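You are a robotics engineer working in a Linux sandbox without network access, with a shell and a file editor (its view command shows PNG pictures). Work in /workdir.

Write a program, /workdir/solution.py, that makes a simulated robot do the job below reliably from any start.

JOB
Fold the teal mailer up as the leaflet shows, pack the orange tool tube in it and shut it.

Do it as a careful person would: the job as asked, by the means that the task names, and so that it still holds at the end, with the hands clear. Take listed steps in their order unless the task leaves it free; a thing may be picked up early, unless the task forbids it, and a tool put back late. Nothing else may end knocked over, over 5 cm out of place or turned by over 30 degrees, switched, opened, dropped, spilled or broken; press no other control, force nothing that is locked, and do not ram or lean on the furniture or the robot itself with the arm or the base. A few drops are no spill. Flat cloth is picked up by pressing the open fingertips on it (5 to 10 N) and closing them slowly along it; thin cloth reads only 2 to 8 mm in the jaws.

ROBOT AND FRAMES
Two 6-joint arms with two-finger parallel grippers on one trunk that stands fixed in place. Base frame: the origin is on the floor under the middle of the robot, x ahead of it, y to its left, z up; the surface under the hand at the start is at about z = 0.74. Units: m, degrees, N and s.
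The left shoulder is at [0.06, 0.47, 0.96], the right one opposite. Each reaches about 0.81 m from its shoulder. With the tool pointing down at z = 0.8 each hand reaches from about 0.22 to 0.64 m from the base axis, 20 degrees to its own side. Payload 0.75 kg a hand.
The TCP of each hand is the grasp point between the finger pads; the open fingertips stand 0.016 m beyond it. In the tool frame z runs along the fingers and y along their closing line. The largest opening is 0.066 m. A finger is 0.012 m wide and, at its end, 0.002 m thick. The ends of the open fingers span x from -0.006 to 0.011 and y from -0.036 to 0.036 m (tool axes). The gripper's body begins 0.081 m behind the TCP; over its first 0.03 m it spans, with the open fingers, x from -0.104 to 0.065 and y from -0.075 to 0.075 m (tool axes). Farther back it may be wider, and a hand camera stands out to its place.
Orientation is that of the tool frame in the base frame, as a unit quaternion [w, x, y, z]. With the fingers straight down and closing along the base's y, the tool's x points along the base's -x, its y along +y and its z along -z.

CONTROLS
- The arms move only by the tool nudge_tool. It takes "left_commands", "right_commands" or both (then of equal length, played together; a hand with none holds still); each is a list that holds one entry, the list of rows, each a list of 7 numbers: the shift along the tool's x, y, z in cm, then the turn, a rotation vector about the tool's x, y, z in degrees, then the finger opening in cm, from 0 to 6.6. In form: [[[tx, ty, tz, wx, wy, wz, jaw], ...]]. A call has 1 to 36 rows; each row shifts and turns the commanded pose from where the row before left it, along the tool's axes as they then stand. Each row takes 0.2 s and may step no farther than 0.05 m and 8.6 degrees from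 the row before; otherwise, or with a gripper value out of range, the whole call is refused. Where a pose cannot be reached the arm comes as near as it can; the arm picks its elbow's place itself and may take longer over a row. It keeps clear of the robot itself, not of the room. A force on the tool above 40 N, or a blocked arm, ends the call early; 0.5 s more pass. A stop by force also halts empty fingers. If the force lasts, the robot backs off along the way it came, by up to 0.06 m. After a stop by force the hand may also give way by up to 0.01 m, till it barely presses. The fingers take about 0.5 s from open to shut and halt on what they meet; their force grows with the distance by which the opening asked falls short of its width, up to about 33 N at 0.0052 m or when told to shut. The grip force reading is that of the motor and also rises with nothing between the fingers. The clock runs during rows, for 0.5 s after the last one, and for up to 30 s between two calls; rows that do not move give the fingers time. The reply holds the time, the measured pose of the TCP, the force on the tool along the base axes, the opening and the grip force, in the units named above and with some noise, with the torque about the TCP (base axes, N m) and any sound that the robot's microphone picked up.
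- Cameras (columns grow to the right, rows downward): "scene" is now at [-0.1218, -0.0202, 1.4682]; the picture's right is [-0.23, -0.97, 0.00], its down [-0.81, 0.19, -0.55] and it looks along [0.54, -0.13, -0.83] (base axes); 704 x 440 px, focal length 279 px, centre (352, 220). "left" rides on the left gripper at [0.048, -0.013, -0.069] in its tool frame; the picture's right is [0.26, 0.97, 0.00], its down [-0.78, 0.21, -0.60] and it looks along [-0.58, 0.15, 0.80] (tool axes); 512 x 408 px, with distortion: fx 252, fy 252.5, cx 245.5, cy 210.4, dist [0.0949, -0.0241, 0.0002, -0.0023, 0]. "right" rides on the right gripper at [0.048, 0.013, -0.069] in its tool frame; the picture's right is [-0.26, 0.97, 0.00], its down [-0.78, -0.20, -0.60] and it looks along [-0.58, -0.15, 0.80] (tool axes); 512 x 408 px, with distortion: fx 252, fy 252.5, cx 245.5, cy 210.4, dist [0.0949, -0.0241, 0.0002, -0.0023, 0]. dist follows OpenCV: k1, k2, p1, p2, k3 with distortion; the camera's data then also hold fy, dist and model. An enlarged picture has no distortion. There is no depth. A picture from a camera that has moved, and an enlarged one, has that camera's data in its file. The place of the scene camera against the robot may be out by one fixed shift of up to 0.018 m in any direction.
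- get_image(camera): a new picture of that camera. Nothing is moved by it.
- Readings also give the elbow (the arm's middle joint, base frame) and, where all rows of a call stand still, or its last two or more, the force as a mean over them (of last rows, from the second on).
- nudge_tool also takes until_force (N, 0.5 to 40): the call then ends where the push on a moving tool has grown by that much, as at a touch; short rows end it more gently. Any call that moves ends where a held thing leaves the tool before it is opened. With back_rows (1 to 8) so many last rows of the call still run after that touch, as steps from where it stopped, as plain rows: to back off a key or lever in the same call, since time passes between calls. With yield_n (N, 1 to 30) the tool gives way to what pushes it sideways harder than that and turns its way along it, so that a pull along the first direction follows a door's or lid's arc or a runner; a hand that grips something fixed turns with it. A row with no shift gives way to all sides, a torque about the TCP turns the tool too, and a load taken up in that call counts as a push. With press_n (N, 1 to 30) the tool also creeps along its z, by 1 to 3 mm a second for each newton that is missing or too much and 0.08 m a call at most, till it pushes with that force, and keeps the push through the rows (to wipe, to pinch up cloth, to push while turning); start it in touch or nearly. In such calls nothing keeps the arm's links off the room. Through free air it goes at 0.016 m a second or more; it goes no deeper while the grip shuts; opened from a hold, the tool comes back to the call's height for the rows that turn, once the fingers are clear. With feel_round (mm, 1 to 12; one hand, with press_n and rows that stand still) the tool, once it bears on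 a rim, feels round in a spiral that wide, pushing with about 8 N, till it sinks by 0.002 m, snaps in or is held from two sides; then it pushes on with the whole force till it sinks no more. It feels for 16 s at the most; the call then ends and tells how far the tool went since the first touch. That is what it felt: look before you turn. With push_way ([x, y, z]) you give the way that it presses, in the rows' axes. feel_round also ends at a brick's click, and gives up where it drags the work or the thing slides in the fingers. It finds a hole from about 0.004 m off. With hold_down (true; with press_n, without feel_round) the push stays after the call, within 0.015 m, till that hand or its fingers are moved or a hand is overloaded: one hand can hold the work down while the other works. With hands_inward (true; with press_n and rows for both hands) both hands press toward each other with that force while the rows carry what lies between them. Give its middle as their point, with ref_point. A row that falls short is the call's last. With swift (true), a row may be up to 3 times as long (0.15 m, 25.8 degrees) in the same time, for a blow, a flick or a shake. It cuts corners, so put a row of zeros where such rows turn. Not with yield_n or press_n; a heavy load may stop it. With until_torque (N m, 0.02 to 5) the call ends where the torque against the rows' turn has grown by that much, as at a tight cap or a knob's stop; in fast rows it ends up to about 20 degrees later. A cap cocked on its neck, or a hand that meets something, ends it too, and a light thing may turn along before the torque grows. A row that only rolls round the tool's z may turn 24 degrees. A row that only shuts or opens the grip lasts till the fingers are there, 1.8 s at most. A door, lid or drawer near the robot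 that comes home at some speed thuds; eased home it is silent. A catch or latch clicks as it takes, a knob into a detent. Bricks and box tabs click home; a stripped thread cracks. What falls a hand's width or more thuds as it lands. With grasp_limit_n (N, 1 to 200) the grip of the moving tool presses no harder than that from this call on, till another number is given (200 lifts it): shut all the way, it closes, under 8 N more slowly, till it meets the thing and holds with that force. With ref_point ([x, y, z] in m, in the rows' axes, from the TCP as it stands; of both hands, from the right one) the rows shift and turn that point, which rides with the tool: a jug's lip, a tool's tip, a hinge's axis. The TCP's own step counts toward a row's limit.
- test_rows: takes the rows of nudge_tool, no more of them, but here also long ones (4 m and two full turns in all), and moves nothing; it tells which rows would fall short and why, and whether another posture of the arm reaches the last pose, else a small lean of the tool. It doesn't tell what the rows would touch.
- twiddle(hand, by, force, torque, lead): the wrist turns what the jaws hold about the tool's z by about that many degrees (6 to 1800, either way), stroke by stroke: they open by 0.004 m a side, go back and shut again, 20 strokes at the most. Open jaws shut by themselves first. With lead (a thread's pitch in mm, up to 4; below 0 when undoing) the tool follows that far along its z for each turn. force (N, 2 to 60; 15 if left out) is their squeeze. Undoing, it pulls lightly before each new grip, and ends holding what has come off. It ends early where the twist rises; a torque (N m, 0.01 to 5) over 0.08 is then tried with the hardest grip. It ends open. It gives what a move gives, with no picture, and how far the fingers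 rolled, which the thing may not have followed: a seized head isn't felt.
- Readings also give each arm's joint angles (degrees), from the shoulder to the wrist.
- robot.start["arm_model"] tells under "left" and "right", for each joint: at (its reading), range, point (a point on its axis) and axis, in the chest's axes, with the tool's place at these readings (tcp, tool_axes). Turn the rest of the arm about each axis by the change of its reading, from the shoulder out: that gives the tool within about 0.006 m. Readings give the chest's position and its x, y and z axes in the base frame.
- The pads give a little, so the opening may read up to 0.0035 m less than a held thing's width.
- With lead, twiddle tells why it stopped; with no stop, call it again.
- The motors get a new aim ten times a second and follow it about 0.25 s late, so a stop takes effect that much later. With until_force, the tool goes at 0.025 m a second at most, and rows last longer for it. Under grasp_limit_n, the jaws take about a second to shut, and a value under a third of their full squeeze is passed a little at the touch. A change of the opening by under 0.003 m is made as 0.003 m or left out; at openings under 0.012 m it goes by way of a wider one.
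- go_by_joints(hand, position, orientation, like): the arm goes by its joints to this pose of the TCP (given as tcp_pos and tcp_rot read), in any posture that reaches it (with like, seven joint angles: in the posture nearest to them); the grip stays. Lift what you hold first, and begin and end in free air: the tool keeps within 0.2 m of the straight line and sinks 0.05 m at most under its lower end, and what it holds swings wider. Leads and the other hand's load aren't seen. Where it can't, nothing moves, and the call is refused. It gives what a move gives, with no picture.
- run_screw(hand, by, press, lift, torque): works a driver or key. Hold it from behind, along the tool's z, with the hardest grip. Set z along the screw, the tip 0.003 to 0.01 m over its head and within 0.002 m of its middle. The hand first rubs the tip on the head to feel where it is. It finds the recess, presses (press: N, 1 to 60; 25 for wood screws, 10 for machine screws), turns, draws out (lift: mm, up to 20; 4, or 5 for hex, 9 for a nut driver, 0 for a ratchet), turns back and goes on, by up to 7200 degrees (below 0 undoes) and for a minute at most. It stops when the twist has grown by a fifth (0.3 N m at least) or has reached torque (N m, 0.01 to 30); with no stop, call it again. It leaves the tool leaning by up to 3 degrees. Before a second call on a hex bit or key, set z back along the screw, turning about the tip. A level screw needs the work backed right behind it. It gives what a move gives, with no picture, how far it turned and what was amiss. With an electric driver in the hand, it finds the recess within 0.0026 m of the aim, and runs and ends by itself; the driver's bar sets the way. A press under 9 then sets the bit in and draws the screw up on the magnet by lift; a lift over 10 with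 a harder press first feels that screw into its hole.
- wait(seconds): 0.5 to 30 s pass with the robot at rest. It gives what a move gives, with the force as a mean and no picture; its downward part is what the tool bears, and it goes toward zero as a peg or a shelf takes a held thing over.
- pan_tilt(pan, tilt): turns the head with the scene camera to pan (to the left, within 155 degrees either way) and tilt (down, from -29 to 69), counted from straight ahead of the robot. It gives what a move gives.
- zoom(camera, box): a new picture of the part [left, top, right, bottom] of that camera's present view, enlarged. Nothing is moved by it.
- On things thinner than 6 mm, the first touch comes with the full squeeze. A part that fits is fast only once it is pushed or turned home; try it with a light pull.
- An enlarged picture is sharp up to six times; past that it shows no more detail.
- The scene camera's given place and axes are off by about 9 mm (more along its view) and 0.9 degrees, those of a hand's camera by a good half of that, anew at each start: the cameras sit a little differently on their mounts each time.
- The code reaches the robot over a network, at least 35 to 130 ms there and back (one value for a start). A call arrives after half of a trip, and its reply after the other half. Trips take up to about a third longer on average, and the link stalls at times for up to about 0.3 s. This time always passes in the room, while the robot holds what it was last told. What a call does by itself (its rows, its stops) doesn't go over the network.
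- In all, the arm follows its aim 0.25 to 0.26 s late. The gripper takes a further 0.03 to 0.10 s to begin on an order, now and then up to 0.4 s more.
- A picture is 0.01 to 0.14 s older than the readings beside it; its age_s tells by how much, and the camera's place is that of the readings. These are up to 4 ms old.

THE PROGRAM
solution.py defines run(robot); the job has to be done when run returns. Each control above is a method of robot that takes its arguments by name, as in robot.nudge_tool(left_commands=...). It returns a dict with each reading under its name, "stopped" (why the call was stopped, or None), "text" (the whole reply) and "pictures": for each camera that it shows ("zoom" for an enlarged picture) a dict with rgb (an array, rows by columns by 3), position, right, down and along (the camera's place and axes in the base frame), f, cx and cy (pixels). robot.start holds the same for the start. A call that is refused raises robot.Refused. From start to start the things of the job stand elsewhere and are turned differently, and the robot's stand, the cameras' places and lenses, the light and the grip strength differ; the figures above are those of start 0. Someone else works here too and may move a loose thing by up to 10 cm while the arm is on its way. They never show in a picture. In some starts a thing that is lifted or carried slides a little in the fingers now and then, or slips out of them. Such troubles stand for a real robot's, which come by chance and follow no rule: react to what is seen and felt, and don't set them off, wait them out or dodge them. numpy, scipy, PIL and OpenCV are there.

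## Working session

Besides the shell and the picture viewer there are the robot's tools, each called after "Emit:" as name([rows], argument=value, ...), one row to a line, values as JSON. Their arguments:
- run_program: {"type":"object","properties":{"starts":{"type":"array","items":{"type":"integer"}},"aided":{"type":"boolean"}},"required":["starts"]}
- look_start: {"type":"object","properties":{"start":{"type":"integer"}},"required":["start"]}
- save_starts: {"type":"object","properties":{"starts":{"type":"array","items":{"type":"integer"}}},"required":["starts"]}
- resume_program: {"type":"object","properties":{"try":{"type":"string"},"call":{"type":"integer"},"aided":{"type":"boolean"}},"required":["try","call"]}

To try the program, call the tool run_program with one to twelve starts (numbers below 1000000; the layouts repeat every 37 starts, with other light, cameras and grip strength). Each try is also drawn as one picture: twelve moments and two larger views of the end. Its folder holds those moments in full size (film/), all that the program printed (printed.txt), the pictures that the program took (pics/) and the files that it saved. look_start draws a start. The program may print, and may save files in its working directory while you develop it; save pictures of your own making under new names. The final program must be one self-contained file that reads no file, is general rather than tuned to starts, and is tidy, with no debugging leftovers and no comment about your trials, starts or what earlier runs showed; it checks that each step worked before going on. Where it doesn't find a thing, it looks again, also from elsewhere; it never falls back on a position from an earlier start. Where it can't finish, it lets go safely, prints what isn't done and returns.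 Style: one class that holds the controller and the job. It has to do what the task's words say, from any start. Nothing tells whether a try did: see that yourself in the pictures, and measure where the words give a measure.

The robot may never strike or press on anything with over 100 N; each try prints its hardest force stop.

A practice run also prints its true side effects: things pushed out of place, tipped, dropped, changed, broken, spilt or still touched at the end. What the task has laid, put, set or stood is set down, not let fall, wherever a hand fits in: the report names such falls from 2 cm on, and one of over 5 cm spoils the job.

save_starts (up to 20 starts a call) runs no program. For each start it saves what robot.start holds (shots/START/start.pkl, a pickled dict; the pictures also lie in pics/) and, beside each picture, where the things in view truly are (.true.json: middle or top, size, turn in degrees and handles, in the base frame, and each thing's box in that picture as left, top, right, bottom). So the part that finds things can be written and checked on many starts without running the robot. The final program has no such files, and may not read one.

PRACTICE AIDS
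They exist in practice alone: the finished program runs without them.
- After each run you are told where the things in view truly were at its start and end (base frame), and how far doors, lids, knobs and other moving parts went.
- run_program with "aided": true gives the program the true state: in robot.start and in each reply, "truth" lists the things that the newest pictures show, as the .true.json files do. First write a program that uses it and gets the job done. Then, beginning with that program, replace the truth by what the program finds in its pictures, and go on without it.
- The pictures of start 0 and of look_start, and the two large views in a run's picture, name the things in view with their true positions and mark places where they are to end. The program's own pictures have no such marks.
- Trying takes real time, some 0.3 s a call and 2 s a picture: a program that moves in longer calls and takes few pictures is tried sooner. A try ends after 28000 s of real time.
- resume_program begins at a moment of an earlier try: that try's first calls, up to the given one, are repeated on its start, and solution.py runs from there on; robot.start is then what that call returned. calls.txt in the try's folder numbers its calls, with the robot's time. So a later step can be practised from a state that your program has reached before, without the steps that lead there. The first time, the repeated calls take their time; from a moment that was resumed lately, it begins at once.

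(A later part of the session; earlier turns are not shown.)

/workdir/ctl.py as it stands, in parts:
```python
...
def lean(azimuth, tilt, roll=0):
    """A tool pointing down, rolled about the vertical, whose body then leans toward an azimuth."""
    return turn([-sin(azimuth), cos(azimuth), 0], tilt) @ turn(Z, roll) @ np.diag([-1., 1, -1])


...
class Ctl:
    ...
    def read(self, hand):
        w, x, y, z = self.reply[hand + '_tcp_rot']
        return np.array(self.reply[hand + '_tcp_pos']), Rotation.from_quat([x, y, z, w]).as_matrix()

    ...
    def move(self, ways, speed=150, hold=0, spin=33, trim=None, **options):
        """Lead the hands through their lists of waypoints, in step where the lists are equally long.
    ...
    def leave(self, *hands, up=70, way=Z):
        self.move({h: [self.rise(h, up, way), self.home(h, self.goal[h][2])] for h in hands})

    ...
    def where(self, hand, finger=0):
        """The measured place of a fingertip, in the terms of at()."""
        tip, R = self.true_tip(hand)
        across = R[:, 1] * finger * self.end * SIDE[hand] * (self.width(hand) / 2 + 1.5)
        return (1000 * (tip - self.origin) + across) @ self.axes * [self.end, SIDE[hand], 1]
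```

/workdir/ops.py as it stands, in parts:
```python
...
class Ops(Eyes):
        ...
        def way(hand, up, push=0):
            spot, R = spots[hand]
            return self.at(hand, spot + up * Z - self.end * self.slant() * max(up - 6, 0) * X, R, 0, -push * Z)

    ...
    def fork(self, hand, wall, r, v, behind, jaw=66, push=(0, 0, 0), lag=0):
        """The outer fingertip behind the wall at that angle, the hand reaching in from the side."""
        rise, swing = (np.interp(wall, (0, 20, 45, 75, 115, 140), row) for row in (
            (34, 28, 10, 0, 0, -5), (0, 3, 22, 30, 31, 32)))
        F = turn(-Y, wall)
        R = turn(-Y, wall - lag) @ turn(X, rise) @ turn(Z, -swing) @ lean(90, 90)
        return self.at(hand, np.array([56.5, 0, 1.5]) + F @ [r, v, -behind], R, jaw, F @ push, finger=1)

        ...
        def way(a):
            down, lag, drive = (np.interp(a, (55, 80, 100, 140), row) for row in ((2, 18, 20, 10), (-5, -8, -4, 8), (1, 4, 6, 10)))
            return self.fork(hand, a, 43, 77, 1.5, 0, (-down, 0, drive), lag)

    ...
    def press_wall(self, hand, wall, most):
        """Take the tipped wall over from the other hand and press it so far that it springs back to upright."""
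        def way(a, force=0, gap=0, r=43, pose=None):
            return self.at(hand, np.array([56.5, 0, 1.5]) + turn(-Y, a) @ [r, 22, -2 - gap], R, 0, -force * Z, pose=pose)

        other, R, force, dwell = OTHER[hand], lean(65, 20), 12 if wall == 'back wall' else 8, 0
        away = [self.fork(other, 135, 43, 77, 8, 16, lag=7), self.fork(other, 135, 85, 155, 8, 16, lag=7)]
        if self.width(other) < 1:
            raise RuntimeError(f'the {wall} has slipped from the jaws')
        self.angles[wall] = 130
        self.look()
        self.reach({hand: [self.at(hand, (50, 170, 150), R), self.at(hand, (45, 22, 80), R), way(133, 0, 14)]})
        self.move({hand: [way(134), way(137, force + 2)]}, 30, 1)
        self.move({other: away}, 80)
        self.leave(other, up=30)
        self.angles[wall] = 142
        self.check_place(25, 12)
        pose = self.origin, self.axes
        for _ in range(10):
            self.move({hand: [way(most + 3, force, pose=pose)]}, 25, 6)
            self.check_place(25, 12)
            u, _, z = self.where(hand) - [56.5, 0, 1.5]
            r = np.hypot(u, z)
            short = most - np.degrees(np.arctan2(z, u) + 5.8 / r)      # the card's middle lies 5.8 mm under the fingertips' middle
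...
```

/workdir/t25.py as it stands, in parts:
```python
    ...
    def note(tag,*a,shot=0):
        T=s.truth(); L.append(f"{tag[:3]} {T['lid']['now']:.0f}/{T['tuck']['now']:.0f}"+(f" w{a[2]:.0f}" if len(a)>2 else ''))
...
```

```bash
cd /workdir && ls runs/067_start15/c?[0-9].pkl; cp ops.py ops_v7.py; cat ed.py; python3 - <<'E'
from ed import *
s=open('ops.py').read()
a="""        other, R, force, dwell = OTHER[hand], lean(65, 20), 12 if wall == 'back wall' else 8, 0
        away = [self.fork(other, 135, 43, 77, 8, 16, lag=7), self.fork(other, 135, 85, 155, 8, 16, lag=7)]
"""
b="""        other, R, force, dwell = OTHER[hand], lean(65, 20), 12, 0
"""
assert a in s; s=s.replace(a,b)
a="""        self.move({hand: [way(134), way(137, force + 2)]}, 30, 1)
        self.move({other: away}, 80)
        self.leave(other, up=30)
"""
b="""        self.move({hand: [way(134), way(142, force + 3)]}, 30, 1)      # from a steeper wall the mailer would shoot away
        self.note('both', *self.where(hand), shot=1)
        self.move({other: [self.fork(other, 141, 43, 77, 8, 16, lag=13), self.fork(other, 143, 85, 155, 8, 16, lag=15)],
                   hand: [way(144, force + 3), way(147, force + 2)]}, 80)
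        self.note('handed', *self.where(hand), shot=1)
        self.leave(other, up=30)
"""
assert a in s; s=s.replace(a,b)
open('ops.py','w').write(s)
E
grep -n -B1 -A40 'def press_wall' ops.py | head -60; grep -A75 'STEP raise the front wall' runs/067_start17/log.txt | grep -E 'tipped|pressed|look' | cut -c1-150 | tail -24
```

```text
runs/067_start15/c19.pkl
runs/067_start15/c35.pkl
runs/067_start15/c53.pkl
runs/067_start15/c90.pkl
def sub(f,a,b):
    s=open(f).read(); assert s.count(a)==1,(f,a,s.count(a)); open(f,'w').write(s.replace(a,b))
def between(f,a,b,new):
    s=open(f).read(); assert s.count(a)==1,(f,a,s.count(a)); i=s.index(a); j=s.index(b,i) if b else len(s); open(f,'w').write(s[:i]+new+s[j:])
199-
200:    def press_wall(self, hand, wall, most):
201-        """Take the tipped wall over from the other hand and press it so far that it springs back to upright."""
202-        def way(a, force=0, gap=0, r=43, pose=None):
203-            return self.at(hand, np.array([56.5, 0, 1.5]) + turn(-Y, a) @ [r, 22, -2 - gap], R, 0, -force * Z, pose=pose)
204-
205-        other, R, force, dwell = OTHER[hand], lean(65, 20), 12, 0
206-        if self.width(other) < 1:
207-            raise RuntimeError(f'the {wall} has slipped from the jaws')
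208-        self.angles[wall] = 130
209-        self.look()
210-        self.reach({hand: [self.at(hand, (50, 170, 150), R), self.at(hand, (45, 22, 80), R), way(133, 0, 14)]})
211-        self.move({hand: [way(134), way(142, force + 3)]}, 30, 1)      # from a steeper wall the mailer would shoot away
212-        self.note('both', *self.where(hand), shot=1)
213-        self.move({other: [self.fork(other, 141, 43, 77, 8, 16, lag=13), self.fork(other, 143, 85, 155, 8, 16, lag=15)],
214-                   hand: [way(144, force + 3), way(147, force + 2)]}, 80)
215-        self.note('handed', *self.where(hand), shot=1)
216-        self.leave(other, up=30)
217-        self.angles[wall] = 142
218-        self.check_place(25, 12)
219-        pose = self.origin, self.axes
220-        for _ in range(10):
221-            self.move({hand: [way(most + 3, force, pose=pose)]}, 25, 6)
222-            self.check_place(25, 12)
223-            u, _, z = self.where(hand) - [56.5, 0, 1.5]
224-            r = np.hypot(u, z)
225-            short = most - np.degrees(np.arctan2(z, u) + 5.8 / r)      # the card's middle lies 5.8 mm under the fingertips' middle
226-            self.note('pressed', force, short, *self.where(hand), shot=1)
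227-            dwell += short < 1.5
228-            if dwell == 4 or short < -12:
229-                break
230-            force = np.clip(force + 0.9 * np.clip(short, -4, 5), 3, 27)
231-        r = np.clip(r, 32, 43)
232-        self.move({hand: [way(135, 6, r=r), way(120, 2, r=r), way(100, r=r + 2), way(85), way(80, 0, 10)]}, 30)
233-        self.angles[wall] = 88
234-        self.move({hand: [self.at(hand, (85, 60, 70), R), self.at(hand, (85, 190, 130), R)]})
235-        self.leave(hand, up=10)
236-
237-    def nudge_wall(self, end, to):
238-        """Push a standing wall in or out to an angle; the crease's friction keeps part of that."""
239-        hand, now = 'left', self.angles[end + ' wall']
240-        R, side = turn(-Y, 84) @ turn(Z, -33) @ lean(90, 90), np.sign(to - now)
#242 360s look 444 6 3 sh0.89 n254 M[-1 -1 -1] 0 t0 | fw=142(148) bw=78 lfe=13(-28) lbe=-13 rfe=-0(-28) rbe=-17(-15)
#243 360s pressed 20.4 2.3 36.9 21.4 20.7 | bw=77 fw=148 lbe=-12 lfe=-28 rbe=-15 rfe=-28 | M[-1 -1  0] 0 t0 rerr[-3  1 -2]
#245 362s look 444 5 3 sh0.90 n256 M[-1 -1 -1] 0 t0 | fw=142(149) bw=78 lfe=13(-29) lbe=-13 rfe=-0(-29) rbe=-17(-15)
#246 362s pressed 22.5 1.4 37.2 21.4 20.0 | bw=77 fw=149 lbe=-12 lfe=-29 rbe=-15 rfe=-29 | M[-1 -1  0] 0 t0 rerr[-4  1 -3]
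#248 364s look 444 5 3 sh0.89 n255 M[-1 -1 -1] 0 t0 | fw=142(150) bw=78 lfe=13(-32) lbe=-13 rfe=-0(-32) rbe=-16(-15)
#249 364s pressed 23.7 -0.2 37.0 21.6 19.3 | bw=77 fw=150 lbe=-12 lfe=-33 rbe=-15 rfe=-33 | M[-1 -1  0] 0 t0 rerr[-4  1 -3]
#251 366s look 444 5 3 sh0.90 n256 M[-1 -1 -1] 0 t0 | fw=142(151) bw=78 lfe=13(-36) lbe=-13 rfe=-0(-37) rbe=-16(-15)
#252 366s pressed 23.6 -1.1 37.2 21.7 18.7 | bw=77 fw=151 lbe=-12 lfe=-36 rbe=-15 rfe=-37 | M[-1 -1  0] 0 t0 rerr[-4  1 -4]
#254 368s look 444 5 3 sh0.90 n256 M[-1 -1 -1] 0 t0 | fw=142(151) bw=78 lfe=13(-40) lbe=-13 rfe=-0(-40) rbe=-16(-15)
#255 368s pressed 22.5 -1.5 37.8 22.2 18.2 | bw=77 fw=151 lbe=-12 lfe=-40 rbe=-15 rfe=-40 | M[-1 -1  0] 0 t0 rerr[-4  0 -5]
#259 376s look 460 6 5 sh0.90 n412 M[-1 -2 -1] -1 t0 | fw=89? bw=78? lfe=-18 lbe=-13? rfe=-19 rbe=-16
#260 376s look 461 6 5 sh0.90 n412 M[-2 -2 -1] -1 t0 | fw=89? bw=78? lfe=-18 lbe=-12? rfe=-19 rbe=-16
#265 389s look 461 6 5 sh0.90 n404 M[-2 -2 -1] -1 t0 | fw=89 bw=78? lfe=-18 lbe=-12 rfe=-19 rbe=-16
#270 396s look 402 0 1 sh0.90 n398 M[-1 -1  0] -0 t0 | fw=89 bw=78? lfe=-18 lbe=-13 rfe=-19 rbe=-15
#272 398s look 388 -0 0 sh0.88 n390 M[-1 -2  1] -0 t0 | fw=89 bw=78? lfe=-18 lbe=-13 rfe=-19 rbe=-15
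#276 404s look 388 -0 0 sh0.90 n415 M[-1 -2  0] -0 t0 | fw=89? bw=78? lfe=-18? lbe=-13 rfe=-19? rbe=-15
#280 412s look 387 -0 0 sh0.91 n342 M[ 0 -2  0] -0 t0 | fw=89 bw=78 lfe=-18 lbe=-12 rfe=-19 rbe=-17(-15)
#284 416s look 388 0 0 sh0.90 n341 M[-1 -1 -1] -0 t0 | fw=89 bw=78 lfe=-18 lbe=-13 rfe=-19 rbe=-16
#304 446s look 388 1 0 sh0.91 n416 M[ 0 -2 -1] -0 t0 | fw=89? bw=84? lfe=-18? lbe=91 rfe=-19? rbe=-16
#308 452s look 388 0 0 sh0.91 n337 M[ 0 -1 -1] -0 t0 | fw=89 bw=84 lfe=-18 lbe=91 rfe=-18 rbe=-16
#312 456s look 389 2 0 sh0.89 n329 M[-1 -2 -1] -0 t0 | fw=89 bw=83 lfe=-18 lbe=91 rfe=-19 rbe=-16
#332 484s look 390 0 -1 sh0.90 n403 M[-1 -1 -1] -0 t0 | fw=84? bw=84? lfe=90? lbe=92? rfe=-18 rbe=-16
#336 492s look 390 0 -1 sh0.90 n333 M[-1 -1 -1] -0 t0 | fw=84 bw=84 lfe=91 lbe=91 rfe=-19 rbe=-15
#340 496s look 391 -1 -1 sh0.91 n329 M[-1 -1 -1] -0 t0 | fw=84 bw=84 lfe=92 lbe=91 rfe=-18 rbe=-15
```

```bash
cd /workdir && cat solution.py && OMP_NUM_THREADS=1 python3 build.py && python3 -c "import final"
```

```text
import sys; sys.path.insert(0,'/workdir')
from harness import *
def run(robot):
    go(robot)
1419 lines; longest 142
```

Emit:
run_program(starts=[15,5,18,19], aided=true)

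```text
start 15: the program ran to its end; ended at 1076 s after 691 calls; force stops 0; side effects: none; picture: runs/068_start15/film.png
truly, at the start (base frame, m): teal mailer middle [0.352, 0.02, 0.741], turned -104.0 degrees; orange tool tube middle [0.561, 0.126, 0.755], turned -156.0 degrees; teal mailer inside top [0.356, 0.019, 0.743], turned -104.0 degrees; teal mailer right outer wall middle [0.324, -0.097, 0.741], turned to 0.0 degrees (shut 90.0, open 0.0); teal mailer right wall top middle [0.316, -0.126, 0.741], turned to 0.0 degrees (shut 90.0, open 0.0); teal mailer right back ear middle [0.404, -0.111, 0.741], turned to 0.0 degrees (shut 90.0, open 0.0); teal mailer right inner wall middle [0.309, -0.155, 0.741], turned to 0.0 degrees (shut 90.0, open 0.0); teal mailer right front ear middle [0.245, -0.072, 0.741], turned to -0.0 degrees (shut 90.0, open 0.0); teal mailer left inner wall middle [0.395, 0.194, 0.741], turned to -0.0 degrees (shut 90.0, open 0.0); teal mailer back wall middle [0.433, 0.0, 0.741], turned to -0.0 degrees (shut 90.0, open 0.0); teal mailer front wall middle [0.272, 0.039, 0.742], turned to 0.0 degrees (shut 90.0, open 0.0); teal mailer left wall top middle [0.388, 0.165, 0.741], turned to -0.0 degrees (shut 90.0, open 0.0); teal mailer right lid wing middle [0.489, -0.118, 0.742], turned to -0.0 degrees (shut 90.0, open 0.0); teal mailer left outer wall middle [0.381, 0.136, 0.741], turned to 0.0 degrees (shut 90.0, open 0.0); teal mailer lid middle [0.512, -0.02, 0.742], turned to 0.0 degrees (shut 90.0, open 0.0); teal mailer left back ear middle [0.459, 0.111, 0.741], turned to 0.0 degrees (shut 90.0, open 0.0)
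truly, at the end (base frame, m): teal mailer middle [0.385, 0.014, 0.741], turned -89.0 degrees; teal mailer inside top [0.389, 0.014, 0.743], turned -89.0 degrees; teal mailer left wall top middle [0.383, 0.104, 0.794], turned to 92.8 degrees (shut 90.0, open 0.0); teal mailer left back ear middle [0.415, 0.104, 0.766], turned to 89.5 degrees (shut 90.0, open 0.0); teal mailer left outer wall middle [0.383, 0.107, 0.768], turned to 89.5 degrees (shut 90.0, open 0.0); teal mailer left inner wall middle [0.383, 0.1, 0.768], turned to 86.4 degrees (shut 90.0, open 0.0); teal mailer right wall top middle [0.386, -0.076, 0.794], turned to 93.2 degrees (shut 90.0, open 0.0); teal mailer left lid wing middle [0.384, 0.093, 0.773], turned to 98.5 degrees (shut 90.0, open 0.0); teal mailer left front ear middle [0.351, 0.103, 0.767], turned to 89.5 degrees (shut 90.0, open 0.0); teal mailer right outer wall middle [0.387, -0.08, 0.768], turned to 89.5 degrees (shut 90.0, open 0.0); teal mailer right lid wing middle [0.387, -0.065, 0.773], turned to 98.5 degrees (shut 90.0, open 0.0); yellow hose plug middle [0.474, -0.439, 0.747], turned 0.0 degrees; teal mailer right inner wall middle [0.386, -0.073, 0.768], turned to 86.1 degrees (shut 90.0, open 0.0); red hose plug middle [0.384, -0.419, 0.747], turned 0.0 degrees; blue hose plug middle [0.429, -0.444, 0.747], turned 0.0 degrees; teal mailer right front ear middle [0.354, -0.077, 0.767], turned to 89.5 degrees (shut 90.0, open 0.0)
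truly, parts that move: teal mailer right outer wall turns from 90 (shut) to 0 (open) degrees: 0 at the start, -0.1 to 90.5 on the way, 89.5 at the end; teal mailer right wall top turns from 90 (shut) to 0 (open) degrees: 0 at the start, -0.3 to 99.2 on the way, 93.2 at the end; teal mailer right back ear turns from 90 (shut) to 0 (open) degrees: 0 at the start, -29 to 172 on the way, 89.5 at the end; teal mailer right inner wall turns from 90 (shut) to 0 (open) degrees: 0 at the start, -1.5 to 113.6 on the way, 86.1 at the end; teal mailer right front ear turns from 90 (shut) to 0 (open) degrees: -0 at the start, -59.5 to 172 on the way, 89.5 at the end; teal mailer left inner wall turns from 90 (shut) to 0 (open) degrees: -0 at the start, -1.5 to 112.2 on the way, 86.4 at the end; teal mailer back wall turns from 90 (shut) to 0 (open) degrees: -0 at the start, -0 to 148.4 on the way, 90.9 at the end; teal mailer front wall turns from 90 (shut) to 0 (open) degrees: 0 at the start, 0 to 156.8 on the way, 89.4 at the end
FINISHED 1075.7
{'slide the mailer': 4}

start 5: the program ran to its end; ended at 1070 s after 678 calls; force stops 0; side effects: none; picture: runs/068_start5/film.png
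truly, at the start (base frame, m): teal mailer middle [0.279, -0.017, 0.742], turned -78.0 degrees; orange tool tube middle [0.539, 0.054, 0.756], turned -9.0 degrees; teal mailer inside top [0.283, -0.016, 0.743], turned -78.0 degrees; teal mailer left back ear middle [0.335, 0.112, 0.742], turned to -0.0 degrees (shut 90.0, open 0.0); teal mailer left wall top middle [0.247, 0.129, 0.742], turned to -0.0 degrees (shut 90.0, open 0.0); teal mailer left outer wall middle [0.254, 0.1, 0.742], turned to -0.0 degrees (shut 90.0, open 0.0); teal mailer left inner wall middle [0.241, 0.158, 0.742], turned to 0.0 degrees (shut 90.0, open 0.0); teal mailer left lid wing middle [0.42, 0.116, 0.742], turned to 0.0 degrees (shut 90.0, open 0.0); teal mailer right outer wall middle [0.304, -0.135, 0.742], turned to -0.0 degrees (shut 90.0, open 0.0); teal mailer right wall top middle [0.31, -0.164, 0.742], turned to -0.0 degrees (shut 90.0, open 0.0); teal mailer right inner wall middle [0.316, -0.192, 0.742], turned to -0.0 degrees (shut 90.0, open 0.0); teal mailer back wall middle [0.36, 0.0, 0.742], turned to 0.0 degrees (shut 90.0, open 0.0); teal mailer right back ear middle [0.383, -0.112, 0.742], turned to -0.0 degrees (shut 90.0, open 0.0); teal mailer right front ear middle [0.223, -0.146, 0.742], turned to -0.0 degrees (shut 90.0, open 0.0); teal mailer lid middle [0.44, 0.017, 0.742], turned to 0.0 degrees (shut 90.0, open 0.0); teal mailer right lid wing middle [0.462, -0.081, 0.742], turned to -0.0 degrees (shut 90.0, open 0.0)
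truly, at the end (base frame, m): teal mailer middle [0.39, -0.004, 0.741], turned -86.0 degrees; teal mailer inside top [0.394, -0.003, 0.743], turned -86.0 degrees; pin block middle [0.428, 0.535, 0.752], turned -90.0 degrees; teal mailer right wall top middle [0.397, -0.094, 0.794], turned to 91.6 degrees (shut 90.0, open 0.0); teal mailer left wall top middle [0.383, 0.086, 0.794], turned to 92.3 degrees (shut 90.0, open 0.0); leaflet middle [0.743, -0.194, 0.873], turned -92.0 degrees; teal mailer right outer wall middle [0.397, -0.097, 0.768], turned to 89.5 degrees (shut 90.0, open 0.0); teal mailer left back ear middle [0.414, 0.089, 0.766], turned to 89.5 degrees (shut 90.0, open 0.0); teal mailer right inner wall middle [0.396, -0.09, 0.768], turned to 87.6 degrees (shut 90.0, open 0.0); teal mailer right lid wing middle [0.396, -0.083, 0.773], turned to 98.6 degrees (shut 90.0, open 0.0); teal mailer left outer wall middle [0.383, 0.09, 0.768], turned to 89.5 degrees (shut 90.0, open 0.0); teal mailer left inner wall middle [0.383, 0.082, 0.768], turned to 86.9 degrees (shut 90.0, open 0.0); teal mailer right front ear middle [0.365, -0.096, 0.767], turned to 89.5 degrees (shut 90.0, open 0.0); teal mailer left lid wing middle [0.384, 0.075, 0.773], turned to 98.6 degrees (shut 90.0, open 0.0); teal mailer left front ear middle [0.351, 0.084, 0.767], turned to 89.5 degrees (shut 90.0, open 0.0); yellow hose plug middle [0.424, -0.489, 0.747], turned 0.0 degrees
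truly, parts that move: teal mailer left back ear turns from 90 (shut) to 0 (open) degrees: -0 at the start, -28.8 to 172 on the way, 89.5 at the end; teal mailer left wall top turns from 90 (shut) to 0 (open) degrees: -0 at the start, -0.2 to 98 on the way, 92.3 at the end; teal mailer left outer wall turns from 90 (shut) to 0 (open) degrees: -0 at the start, -0.1 to 90.7 on the way, 89.5 at the end; teal mailer left inner wall turns from 90 (shut) to 0 (open) degrees: 0 at the start, 0 to 113.1 on the way, 86.9 at the end; teal mailer left lid wing turns from 90 (shut) to 0 (open) degrees: 0 at the start, -1.4 to 172 on the way, 98.6 at the end; teal mailer right outer wall turns from 90 (shut) to 0 (open) degrees: -0 at the start, -0.1 to 90.5 on the way, 89.5 at the end; teal mailer right wall top turns from 90 (shut) to 0 (open) degrees: -0 at the start, -0.4 to 99.2 on the way, 91.6 at the end; teal mailer right inner wall turns from 90 (shut) to 0 (open) degrees: -0 at the start, -0.2 to 109 on the way, 87.6 at the end
While trying to pack the tube: the tube has been moved
FINISHED 1069.5
{'put the tube aside': 2, 'slide the mailer': 3, 'pack the tube': 2}

start 18: the program ran to its end; ended at 1045 s after 681 calls; force stops 0; side effects: none; picture: runs/068_start18/film.png
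truly, at the start (base frame, m): teal mailer middle [0.322, -0.048, 0.741], turned -89.0 degrees; orange tool tube middle [0.538, 0.152, 0.753], turned -7.0 degrees; teal mailer inside top [0.326, -0.048, 0.743], turned -89.0 degrees; teal mailer right back ear middle [0.406, -0.161, 0.741], turned to 0.0 degrees (shut 90.0, open 0.0); teal mailer right wall top middle [0.325, -0.198, 0.741], turned to 0.0 degrees (shut 90.0, open 0.0); teal mailer right outer wall middle [0.325, -0.168, 0.741], turned to -0.0 degrees (shut 90.0, open 0.0); teal mailer right inner wall middle [0.326, -0.228, 0.741], turned to 0.0 degrees (shut 90.0, open 0.0); teal mailer left wall top middle [0.319, 0.101, 0.741], turned to 0.0 degrees (shut 90.0, open 0.0); teal mailer left inner wall middle [0.319, 0.131, 0.741], turned to 0.0 degrees (shut 90.0, open 0.0); teal mailer left outer wall middle [0.32, 0.072, 0.741], turned to -0.0 degrees (shut 90.0, open 0.0); teal mailer right lid wing middle [0.49, -0.146, 0.741], turned to 0.0 degrees (shut 90.0, open 0.0); teal mailer right front ear middle [0.243, -0.165, 0.741], turned to -0.0 degrees (shut 90.0, open 0.0); teal mailer left back ear middle [0.402, 0.068, 0.741], turned to 0.0 degrees (shut 90.0, open 0.0); teal mailer back wall middle [0.406, -0.047, 0.741], turned to -0.0 degrees (shut 90.0, open 0.0); teal mailer left front ear middle [0.238, 0.065, 0.741], turned to -0.0 degrees (shut 90.0, open 0.0); teal mailer lid middle [0.487, -0.045, 0.741], turned to -0.0 degrees (shut 90.0, open 0.0)
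truly, at the end (base frame, m): teal mailer middle [0.382, 0.013, 0.741], turned -92.0 degrees; teal mailer inside top [0.386, 0.013, 0.743], turned -92.0 degrees; teal mailer left wall top middle [0.385, 0.103, 0.794], turned to 93.2 degrees (shut 90.0, open 0.0); teal mailer left back ear middle [0.416, 0.102, 0.766], turned to 89.5 degrees (shut 90.0, open 0.0); teal mailer left outer wall middle [0.385, 0.106, 0.768], turned to 89.5 degrees (shut 90.0, open 0.0); teal mailer left inner wall middle [0.385, 0.099, 0.768], turned to 86.0 degrees (shut 90.0, open 0.0); teal mailer left lid wing middle [0.385, 0.092, 0.773], turned to 97.1 degrees (shut 90.0, open 0.0); teal mailer left front ear middle [0.353, 0.104, 0.767], turned to 89.5 degrees (shut 90.0, open 0.0); teal mailer right wall top middle [0.38, -0.078, 0.794], turned to 93.1 degrees (shut 90.0, open 0.0); yellow hose plug middle [0.475, -0.439, 0.747], turned 0.0 degrees; red hose plug middle [0.385, -0.419, 0.747], turned 0.0 degrees; blue hose plug middle [0.43, -0.444, 0.747], turned 0.0 degrees; teal mailer right back ear middle [0.411, -0.078, 0.766], turned to 89.5 degrees (shut 90.0, open 0.0); teal mailer right outer wall middle [0.38, -0.081, 0.768], turned to 89.5 degrees (shut 90.0, open 0.0); teal mailer right lid wing middle [0.38, -0.067, 0.773], turned to 98.2 degrees (shut 90.0, open 0.0); teal mailer right inner wall middle [0.38, -0.074, 0.768], turned to 86.1 degrees (shut 90.0, open 0.0)
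truly, parts that move: teal mailer right back ear turns from 90 (shut) to 0 (open) degrees: 0 at the start, -29 to 172 on the way, 89.5 at the end; teal mailer right wall top turns from 90 (shut) to 0 (open) degrees: 0 at the start, -0.3 to 98.9 on the way, 93.1 at the end; teal mailer right outer wall turns from 90 (shut) to 0 (open) degrees: -0 at the start, -0.1 to 90.6 on the way, 89.5 at the end; teal mailer right inner wall turns from 90 (shut) to 0 (open) degrees: 0 at the start, 0 to 113.1 on the way, 86.1 at the end; teal mailer left wall top turns from 90 (shut) to 0 (open) degrees: 0 at the start, -0.3 to 98.4 on the way, 93.2 at the end; teal mailer left inner wall turns from 90 (shut) to 0 (open) degrees: 0 at the start, -0.1 to 109.8 on the way, 86 at the end; teal mailer left outer wall turns from 90 (shut) to 0 (open) degrees: -0 at the start, -0.1 to 90.5 on the way, 89.5 at the end; teal mailer right lid wing turns from 90 (shut) to 0 (open) degrees: 0 at the start, -2 to 172 on the way, 98.2 at the end
FINISHED 1045.3
{'slide the mailer': 4}

start 19: the program ran to its end; ended at 999 s after 661 calls; force stops 0; side effects: none; picture: runs/068_start19/film.png
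truly, at the start (base frame, m): teal mailer middle [0.332, -0.124, 0.741], turned -103.0 degrees; orange tool tube middle [0.501, 0.038, 0.753], turned -56.0 degrees; teal mailer inside top [0.336, -0.125, 0.743], turned -103.0 degrees; teal mailer left wall top middle [0.366, 0.021, 0.741], turned to 0.0 degrees (shut 90.0, open 0.0); teal mailer left inner wall middle [0.373, 0.05, 0.741], turned to 0.0 degrees (shut 90.0, open 0.0); teal mailer left outer wall middle [0.36, -0.008, 0.741], turned to -0.0 degrees (shut 90.0, open 0.0); teal mailer left front ear middle [0.279, 0.006, 0.741], turned to -0.0 degrees (shut 90.0, open 0.0); teal mailer right back ear middle [0.386, -0.255, 0.741], turned to 0.0 degrees (shut 90.0, open 0.0); teal mailer left back ear middle [0.438, -0.032, 0.741], turned to 0.0 degrees (shut 90.0, open 0.0); teal mailer right lid wing middle [0.47, -0.261, 0.741], turned to 0.0 degrees (shut 90.0, open 0.0); teal mailer right wall top middle [0.298, -0.27, 0.741], turned to 0.0 degrees (shut 90.0, open 0.0); teal mailer right inner wall middle [0.291, -0.299, 0.741], turned to 0.0 degrees (shut 90.0, open 0.0); teal mailer right outer wall middle [0.305, -0.241, 0.741], turned to -0.0 degrees (shut 90.0, open 0.0); teal mailer front wall middle [0.252, -0.106, 0.741], turned to 0.0 degrees (shut 90.0, open 0.0); teal mailer back wall middle [0.413, -0.143, 0.741], turned to -0.0 degrees (shut 90.0, open 0.0); teal mailer lid middle [0.492, -0.162, 0.741], turned to -0.0 degrees (shut 90.0, open 0.0)
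truly, at the end (base frame, m): teal mailer middle [0.397, -0.003, 0.741], turned -89.0 degrees; teal mailer inside top [0.401, -0.003, 0.743], turned -89.0 degrees; pin block middle [0.428, 0.485, 0.752], turned -90.0 degrees; teal mailer right wall top middle [0.399, -0.093, 0.794], turned to 93.1 degrees (shut 90.0, open 0.0); teal mailer left wall top middle [0.395, 0.087, 0.794], turned to 92.1 degrees (shut 90.0, open 0.0); leaflet middle [0.732, -0.21, 0.873], turned -82.0 degrees; teal mailer left back ear middle [0.426, 0.088, 0.766], turned to 89.5 degrees (shut 90.0, open 0.0); teal mailer right outer wall middle [0.4, -0.096, 0.768], turned to 89.5 degrees (shut 90.0, open 0.0); teal mailer left outer wall middle [0.395, 0.091, 0.768], turned to 89.5 degrees (shut 90.0, open 0.0); teal mailer right lid wing middle [0.399, -0.082, 0.773], turned to 97.9 degrees (shut 90.0, open 0.0); teal mailer right inner wall middle [0.399, -0.089, 0.768], turned to 86.2 degrees (shut 90.0, open 0.0); teal mailer left inner wall middle [0.395, 0.083, 0.768], turned to 87.1 degrees (shut 90.0, open 0.0); teal mailer left lid wing middle [0.395, 0.076, 0.773], turned to 98.4 degrees (shut 90.0, open 0.0); teal mailer right front ear middle [0.367, -0.094, 0.767], turned to 89.5 degrees (shut 90.0, open 0.0); teal mailer left front ear middle [0.363, 0.086, 0.767], turned to 89.5 degrees (shut 90.0, open 0.0); drilled hub middle [0.389, 0.588, 0.754], turned -110.0 degrees
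truly, parts that move: teal mailer left wall top turns from 90 (shut) to 0 (open) degrees: 0 at the start, -8.2 to 98.1 on the way, 92.1 at the end; teal mailer left inner wall turns from 90 (shut) to 0 (open) degrees: 0 at the start, -3.7 to 111.3 on the way, 87.1 at the end; teal mailer left outer wall turns from 90 (shut) to 0 (open) degrees: -0 at the start, -0.1 to 90.6 on the way, 89.5 at the end; teal mailer left front ear turns from 90 (shut) to 0 (open) degrees: -0 at the start, -52.1 to 172 on the way, 89.5 at the end; teal mailer right back ear turns from 90 (shut) to 0 (open) degrees: 0 at the start, -52.9 to 172 on the way, 89.5 at the end; teal mailer left back ear turns from 90 (shut) to 0 (open) degrees: 0 at the start, -52.9 to 172 on the way, 89.5 at the end; teal mailer right lid wing turns from 90 (shut) to 0 (open) degrees: 0 at the start, -2 to 172 on the way, 97.9 at the end; teal mailer right wall top turns from 90 (shut) to 0 (open) degrees: 0 at the start, -0.3 to 99.3 on the way, 93.1 at the end
FINISHED 999.2
{'slide the mailer': 3}
```

```bash
cd /workdir; for s in 15 5 18 19; do echo == $s; grep -E 'both|handed|pressed|FORCE|STOP|REFUSED' runs/068_start$s/log.txt | cut -c1-120 | awk '/pressed/{n++; if(n>1) next} /both/{n=0} {print}'; tail -4 runs/068_start$s/log.txt | cut -c1-200; done
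```

```text
== 15
#136 230s both 33.1 22.3 33.3 | bw=136 lw=-3 | M[-3 -3  0] -0 t0 lerr[-2  5 -7] rerr[9 0 4]
#138 233s handed 26.6 25.4 24.7 | bw=141 lbe=-10 rbe=-10 | M[-12  -2   0] -3 t0 lerr[ 2 -3  1] rerr[ 5 -3 -2]
#143 240s pressed 12.0 5.5 37.5 23.8 22.7 | bw=144 lbe=-20 rbe=-20 | M[-2 -3  0] -0 t0 rerr[ 5 -4 -1]
#238 378s both 27.0 18.8 34.0 | bw=75 fw=140 lbe=-10 lfe=-5 rbe=-14 rfe=-6 | M[-5  1  0] 1 t0 lerr[ 3  4 -1] rerr[-3  3 
#240 381s handed 25.3 17.7 27.9 | bw=74 fw=147 lbe=-10 lfe=-23 rbe=-14 rfe=-22 | M[-5  1  0] 1 t0 rerr[-4  4  1]
#245 386s pressed 12.0 -2.2 25.7 16.4 24.3 | bw=74 fw=152 lbe=-10 lfe=-39 rbe=-14 rfe=-39 | M[-5 -2  0] -0 t0 rerr[-6  6
#684 1061s shut 84.0 | fw=89 lfe=90 li=86 lt=93 lw=98 l=85 rbe=90 rfe=90 ri=86 ro=90 rt=93 rw=98 t=94 | M[-3 -2  0] 0 t0 lerr[-3  0 -3]
#686 1064s shut 90.0 | fw=89 lfe=90 li=86 lt=93 lw=98 l=92 rbe=90 rfe=90 ri=86 ro=90 rt=93 rw=98 t=88 | M[-3 -2  0] 0 t0 lerr[-4  2 -4]
#691 1076s look 390 16 1 sh0.91 n253 M[-5 -2  0] -0 t0 | fw=88? bw=91? l=79? t=96? lfe=91(90) lbe=92(90) lo=89 lt=92 li=87 lw=98 rfe=91? rbe=92(90) ro=90 rt=92 ri=87 rw=97(98)
#691 1076s lid 91.0
== 5
#135 229s both 33.1 22.4 33.1 | bw=136 l=-4 | M[-3 -1  0] -1 t0 lerr[-5  1 -4] rerr[9 0 4]
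#137 232s handed 28.2 22.8 28.4 | bw=144 lbe=-16 rbe=-15 | M[-5  0  0] -1 t0 rerr[ 7 -1  2]
#142 239s pressed 12.0 1.3 29.2 23.1 25.6 | bw=148 lbe=-29 rbe=-28 | M[-3 -1  0] -0 t0 rerr[ 6 -2  2]
#222 364s both 26.8 19.6 34.7 | bw=74 fw=140 lbe=-10 lfe=-6 rbe=-14 rfe=-7 | M[-5  1  0] 1 t0 lerr[ 4  2 -1] rerr[-3  2 
#224 366s handed 24.4 18.8 29.3 | bw=72 fw=147 lbe=-10 lfe=-23 rbe=-14 rfe=-23 | M[-6  2  0] 2 t0 rerr[-3  3  3]
#229 372s pressed 12.0 -2.3 22.9 21.0 25.7 | bw=72 fw=153 lbe=-10 lfe=-45 rbe=-14 rfe=-45 | M[-5  0  0] -0 t0
#671 1055s shut 84.0 | fw=89 lfe=90 li=87 lt=92 lw=99 l=86 rbe=90 rfe=90 ri=88 ro=90 rt=92 rw=99 t=93 | M[-3  1  0] 0 t0 lerr[-3  0 -5]
#673 1058s shut 90.0 | fw=89 lfe=90 li=87 lt=92 lw=99 l=91 rbe=90 rfe=90 ri=88 ro=90 rt=92 rw=99 t=88 | M[-3  1  0] 0 t0 lerr[-3  2 -4]
#678 1070s look 395 -3 4 sh0.85 n238 M[-5 -1  0] -0 t0 | fw=88? bw=92? l=79? t=96? lfe=90? lbe=91 lo=89 lt=92 li=87 lw=99 rfe=91 rbe=92(90) ro=90 rt=92 ri=87 rw=98
#678 1070s lid 91.0
== 18
#134 220s both 30.4 21.3 35.5 | bw=136 lbe=-3 lw=-4 | M[-3 -4  0] -0 t0 lerr[-2  5 -6] rerr[7 1 6]
#136 222s handed 26.0 22.0 30.0 | bw=144 lbe=-15 rbe=-14 | M[-5 -5  0] -0 t0 rerr[4 0 3]
#141 229s pressed 12.0 1.0 26.2 21.7 27.2 | bw=148 lbe=-29 rbe=-29 | M[-3 -4  0] 0 t0 rerr[ 4 -1  4]
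#218 347s both 26.5 16.6 33.6 | bw=74 fw=142 lbe=-11 lfe=-7 rbe=-14 rfe=-8 | M[-6  0  0] 3 t0 lerr[ 4  5 -2] rerr[-3  5 
#220 349s handed 25.0 16.9 29.7 | bw=71 fw=147 lbe=-11 lfe=-22 rbe=-14 rfe=-22 | M[-7  0  0] 3 t0 rerr[-3  5  3]
#225 355s pressed 12.0 -0.6 24.6 20.2 26.1 | bw=71 fw=152 lbe=-11 lfe=-38 rbe=-14 rfe=-38 | M[-6 -3  0] -1 t0 rerr[-3  2
#674 1031s shut 84.0 | bw=91 fw=89 lfe=90 lt=93 lw=97 l=84 rbe=90 rfe=90 ri=86 ro=90 rt=93 rw=98 t=95 | M[-5 -5  0] -1 t0 lerr[-3 -1 -2]
#676 1034s shut 90.0 | fw=89 lfe=90 li=86 lt=93 lw=97 l=91 rbe=90 rfe=90 ri=86 ro=90 rt=93 rw=98 t=88 | M[-5 -5  0] -1 t0 lerr[-3  0 -3]
#681 1045s look 388 17 -1 sh0.86 n240 M[-6 -4 -1] -1 t0 | fw=88? bw=92? l=79? t=96? lfe=90 lbe=91(90) lo=89 lt=92 li=87 lw=98 rfe=90? rbe=81(90) ro=89 rt=92 ri=87? rw=98
#681 1045s lid 91.0
== 19
#135 220s both 31.0 21.4 33.5 | bw=137 l=-4 rbe=-3 | M[2 2 0] 0 t0 lerr[-5  1 -5] rerr[7 1 4]
#137 223s handed 27.3 21.8 29.6 | bw=144 lbe=-16 rbe=-16 | M[2 2 0] 0 t0 rerr[6 0 3]
#142 229s pressed 12.0 -2.6 24.7 21.5 25.3 | bw=151 lbe=-38 rbe=-38 | M[2 3 0] 0 t0 rerr[5 1 2]
#221 347s both 29.9 19.2 37.2 | bw=89 fw=134 lbe=-27 rbe=-27 | M[1 3 0] -0 t0 lerr[4 1 3] rerr[-6  3  8]
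#223 349s handed 25.4 19.2 29.4 | bw=89 fw=145 lbe=-27 lfe=-17 rbe=-27 rfe=-16 | M[1 3 0] 1 t0 rerr[-4  3  3]
#228 354s pressed 12.0 -2.1 23.2 20.6 25.7 | bw=88 fw=151 lbe=-27 lfe=-37 rbe=-27 rfe=-37 | M[1 3 0] 0 t0 rerr[-2  2  3]
#654 985s shut 84.0 | fw=90 lfe=90 li=87 lt=92 lw=98 l=84 rbe=90 rfe=90 ri=86 ro=90 rt=93 rw=98 t=95 | M[2 5 0] -0 t0
#656 988s shut 90.0 | fw=89 lfe=90 li=87 lt=92 lw=98 l=91 rbe=90 rfe=90 ri=86 ro=90 rt=93 rw=98 t=88 | M[2 5 0] -0 t0 lerr[-2  3 -5]
#661 999s look 398 -6 1 sh0.89 n231 M[0 3 0] -0 t0 | fw=88? bw=92? l=78? t=96? lfe=90? lbe=91(90) lo=90 lt=92 li=87 lw=99 rfe=90 rbe=92(90) ro=89 rt=92 ri=87 rw=98
#661 999s lid 91.0
```

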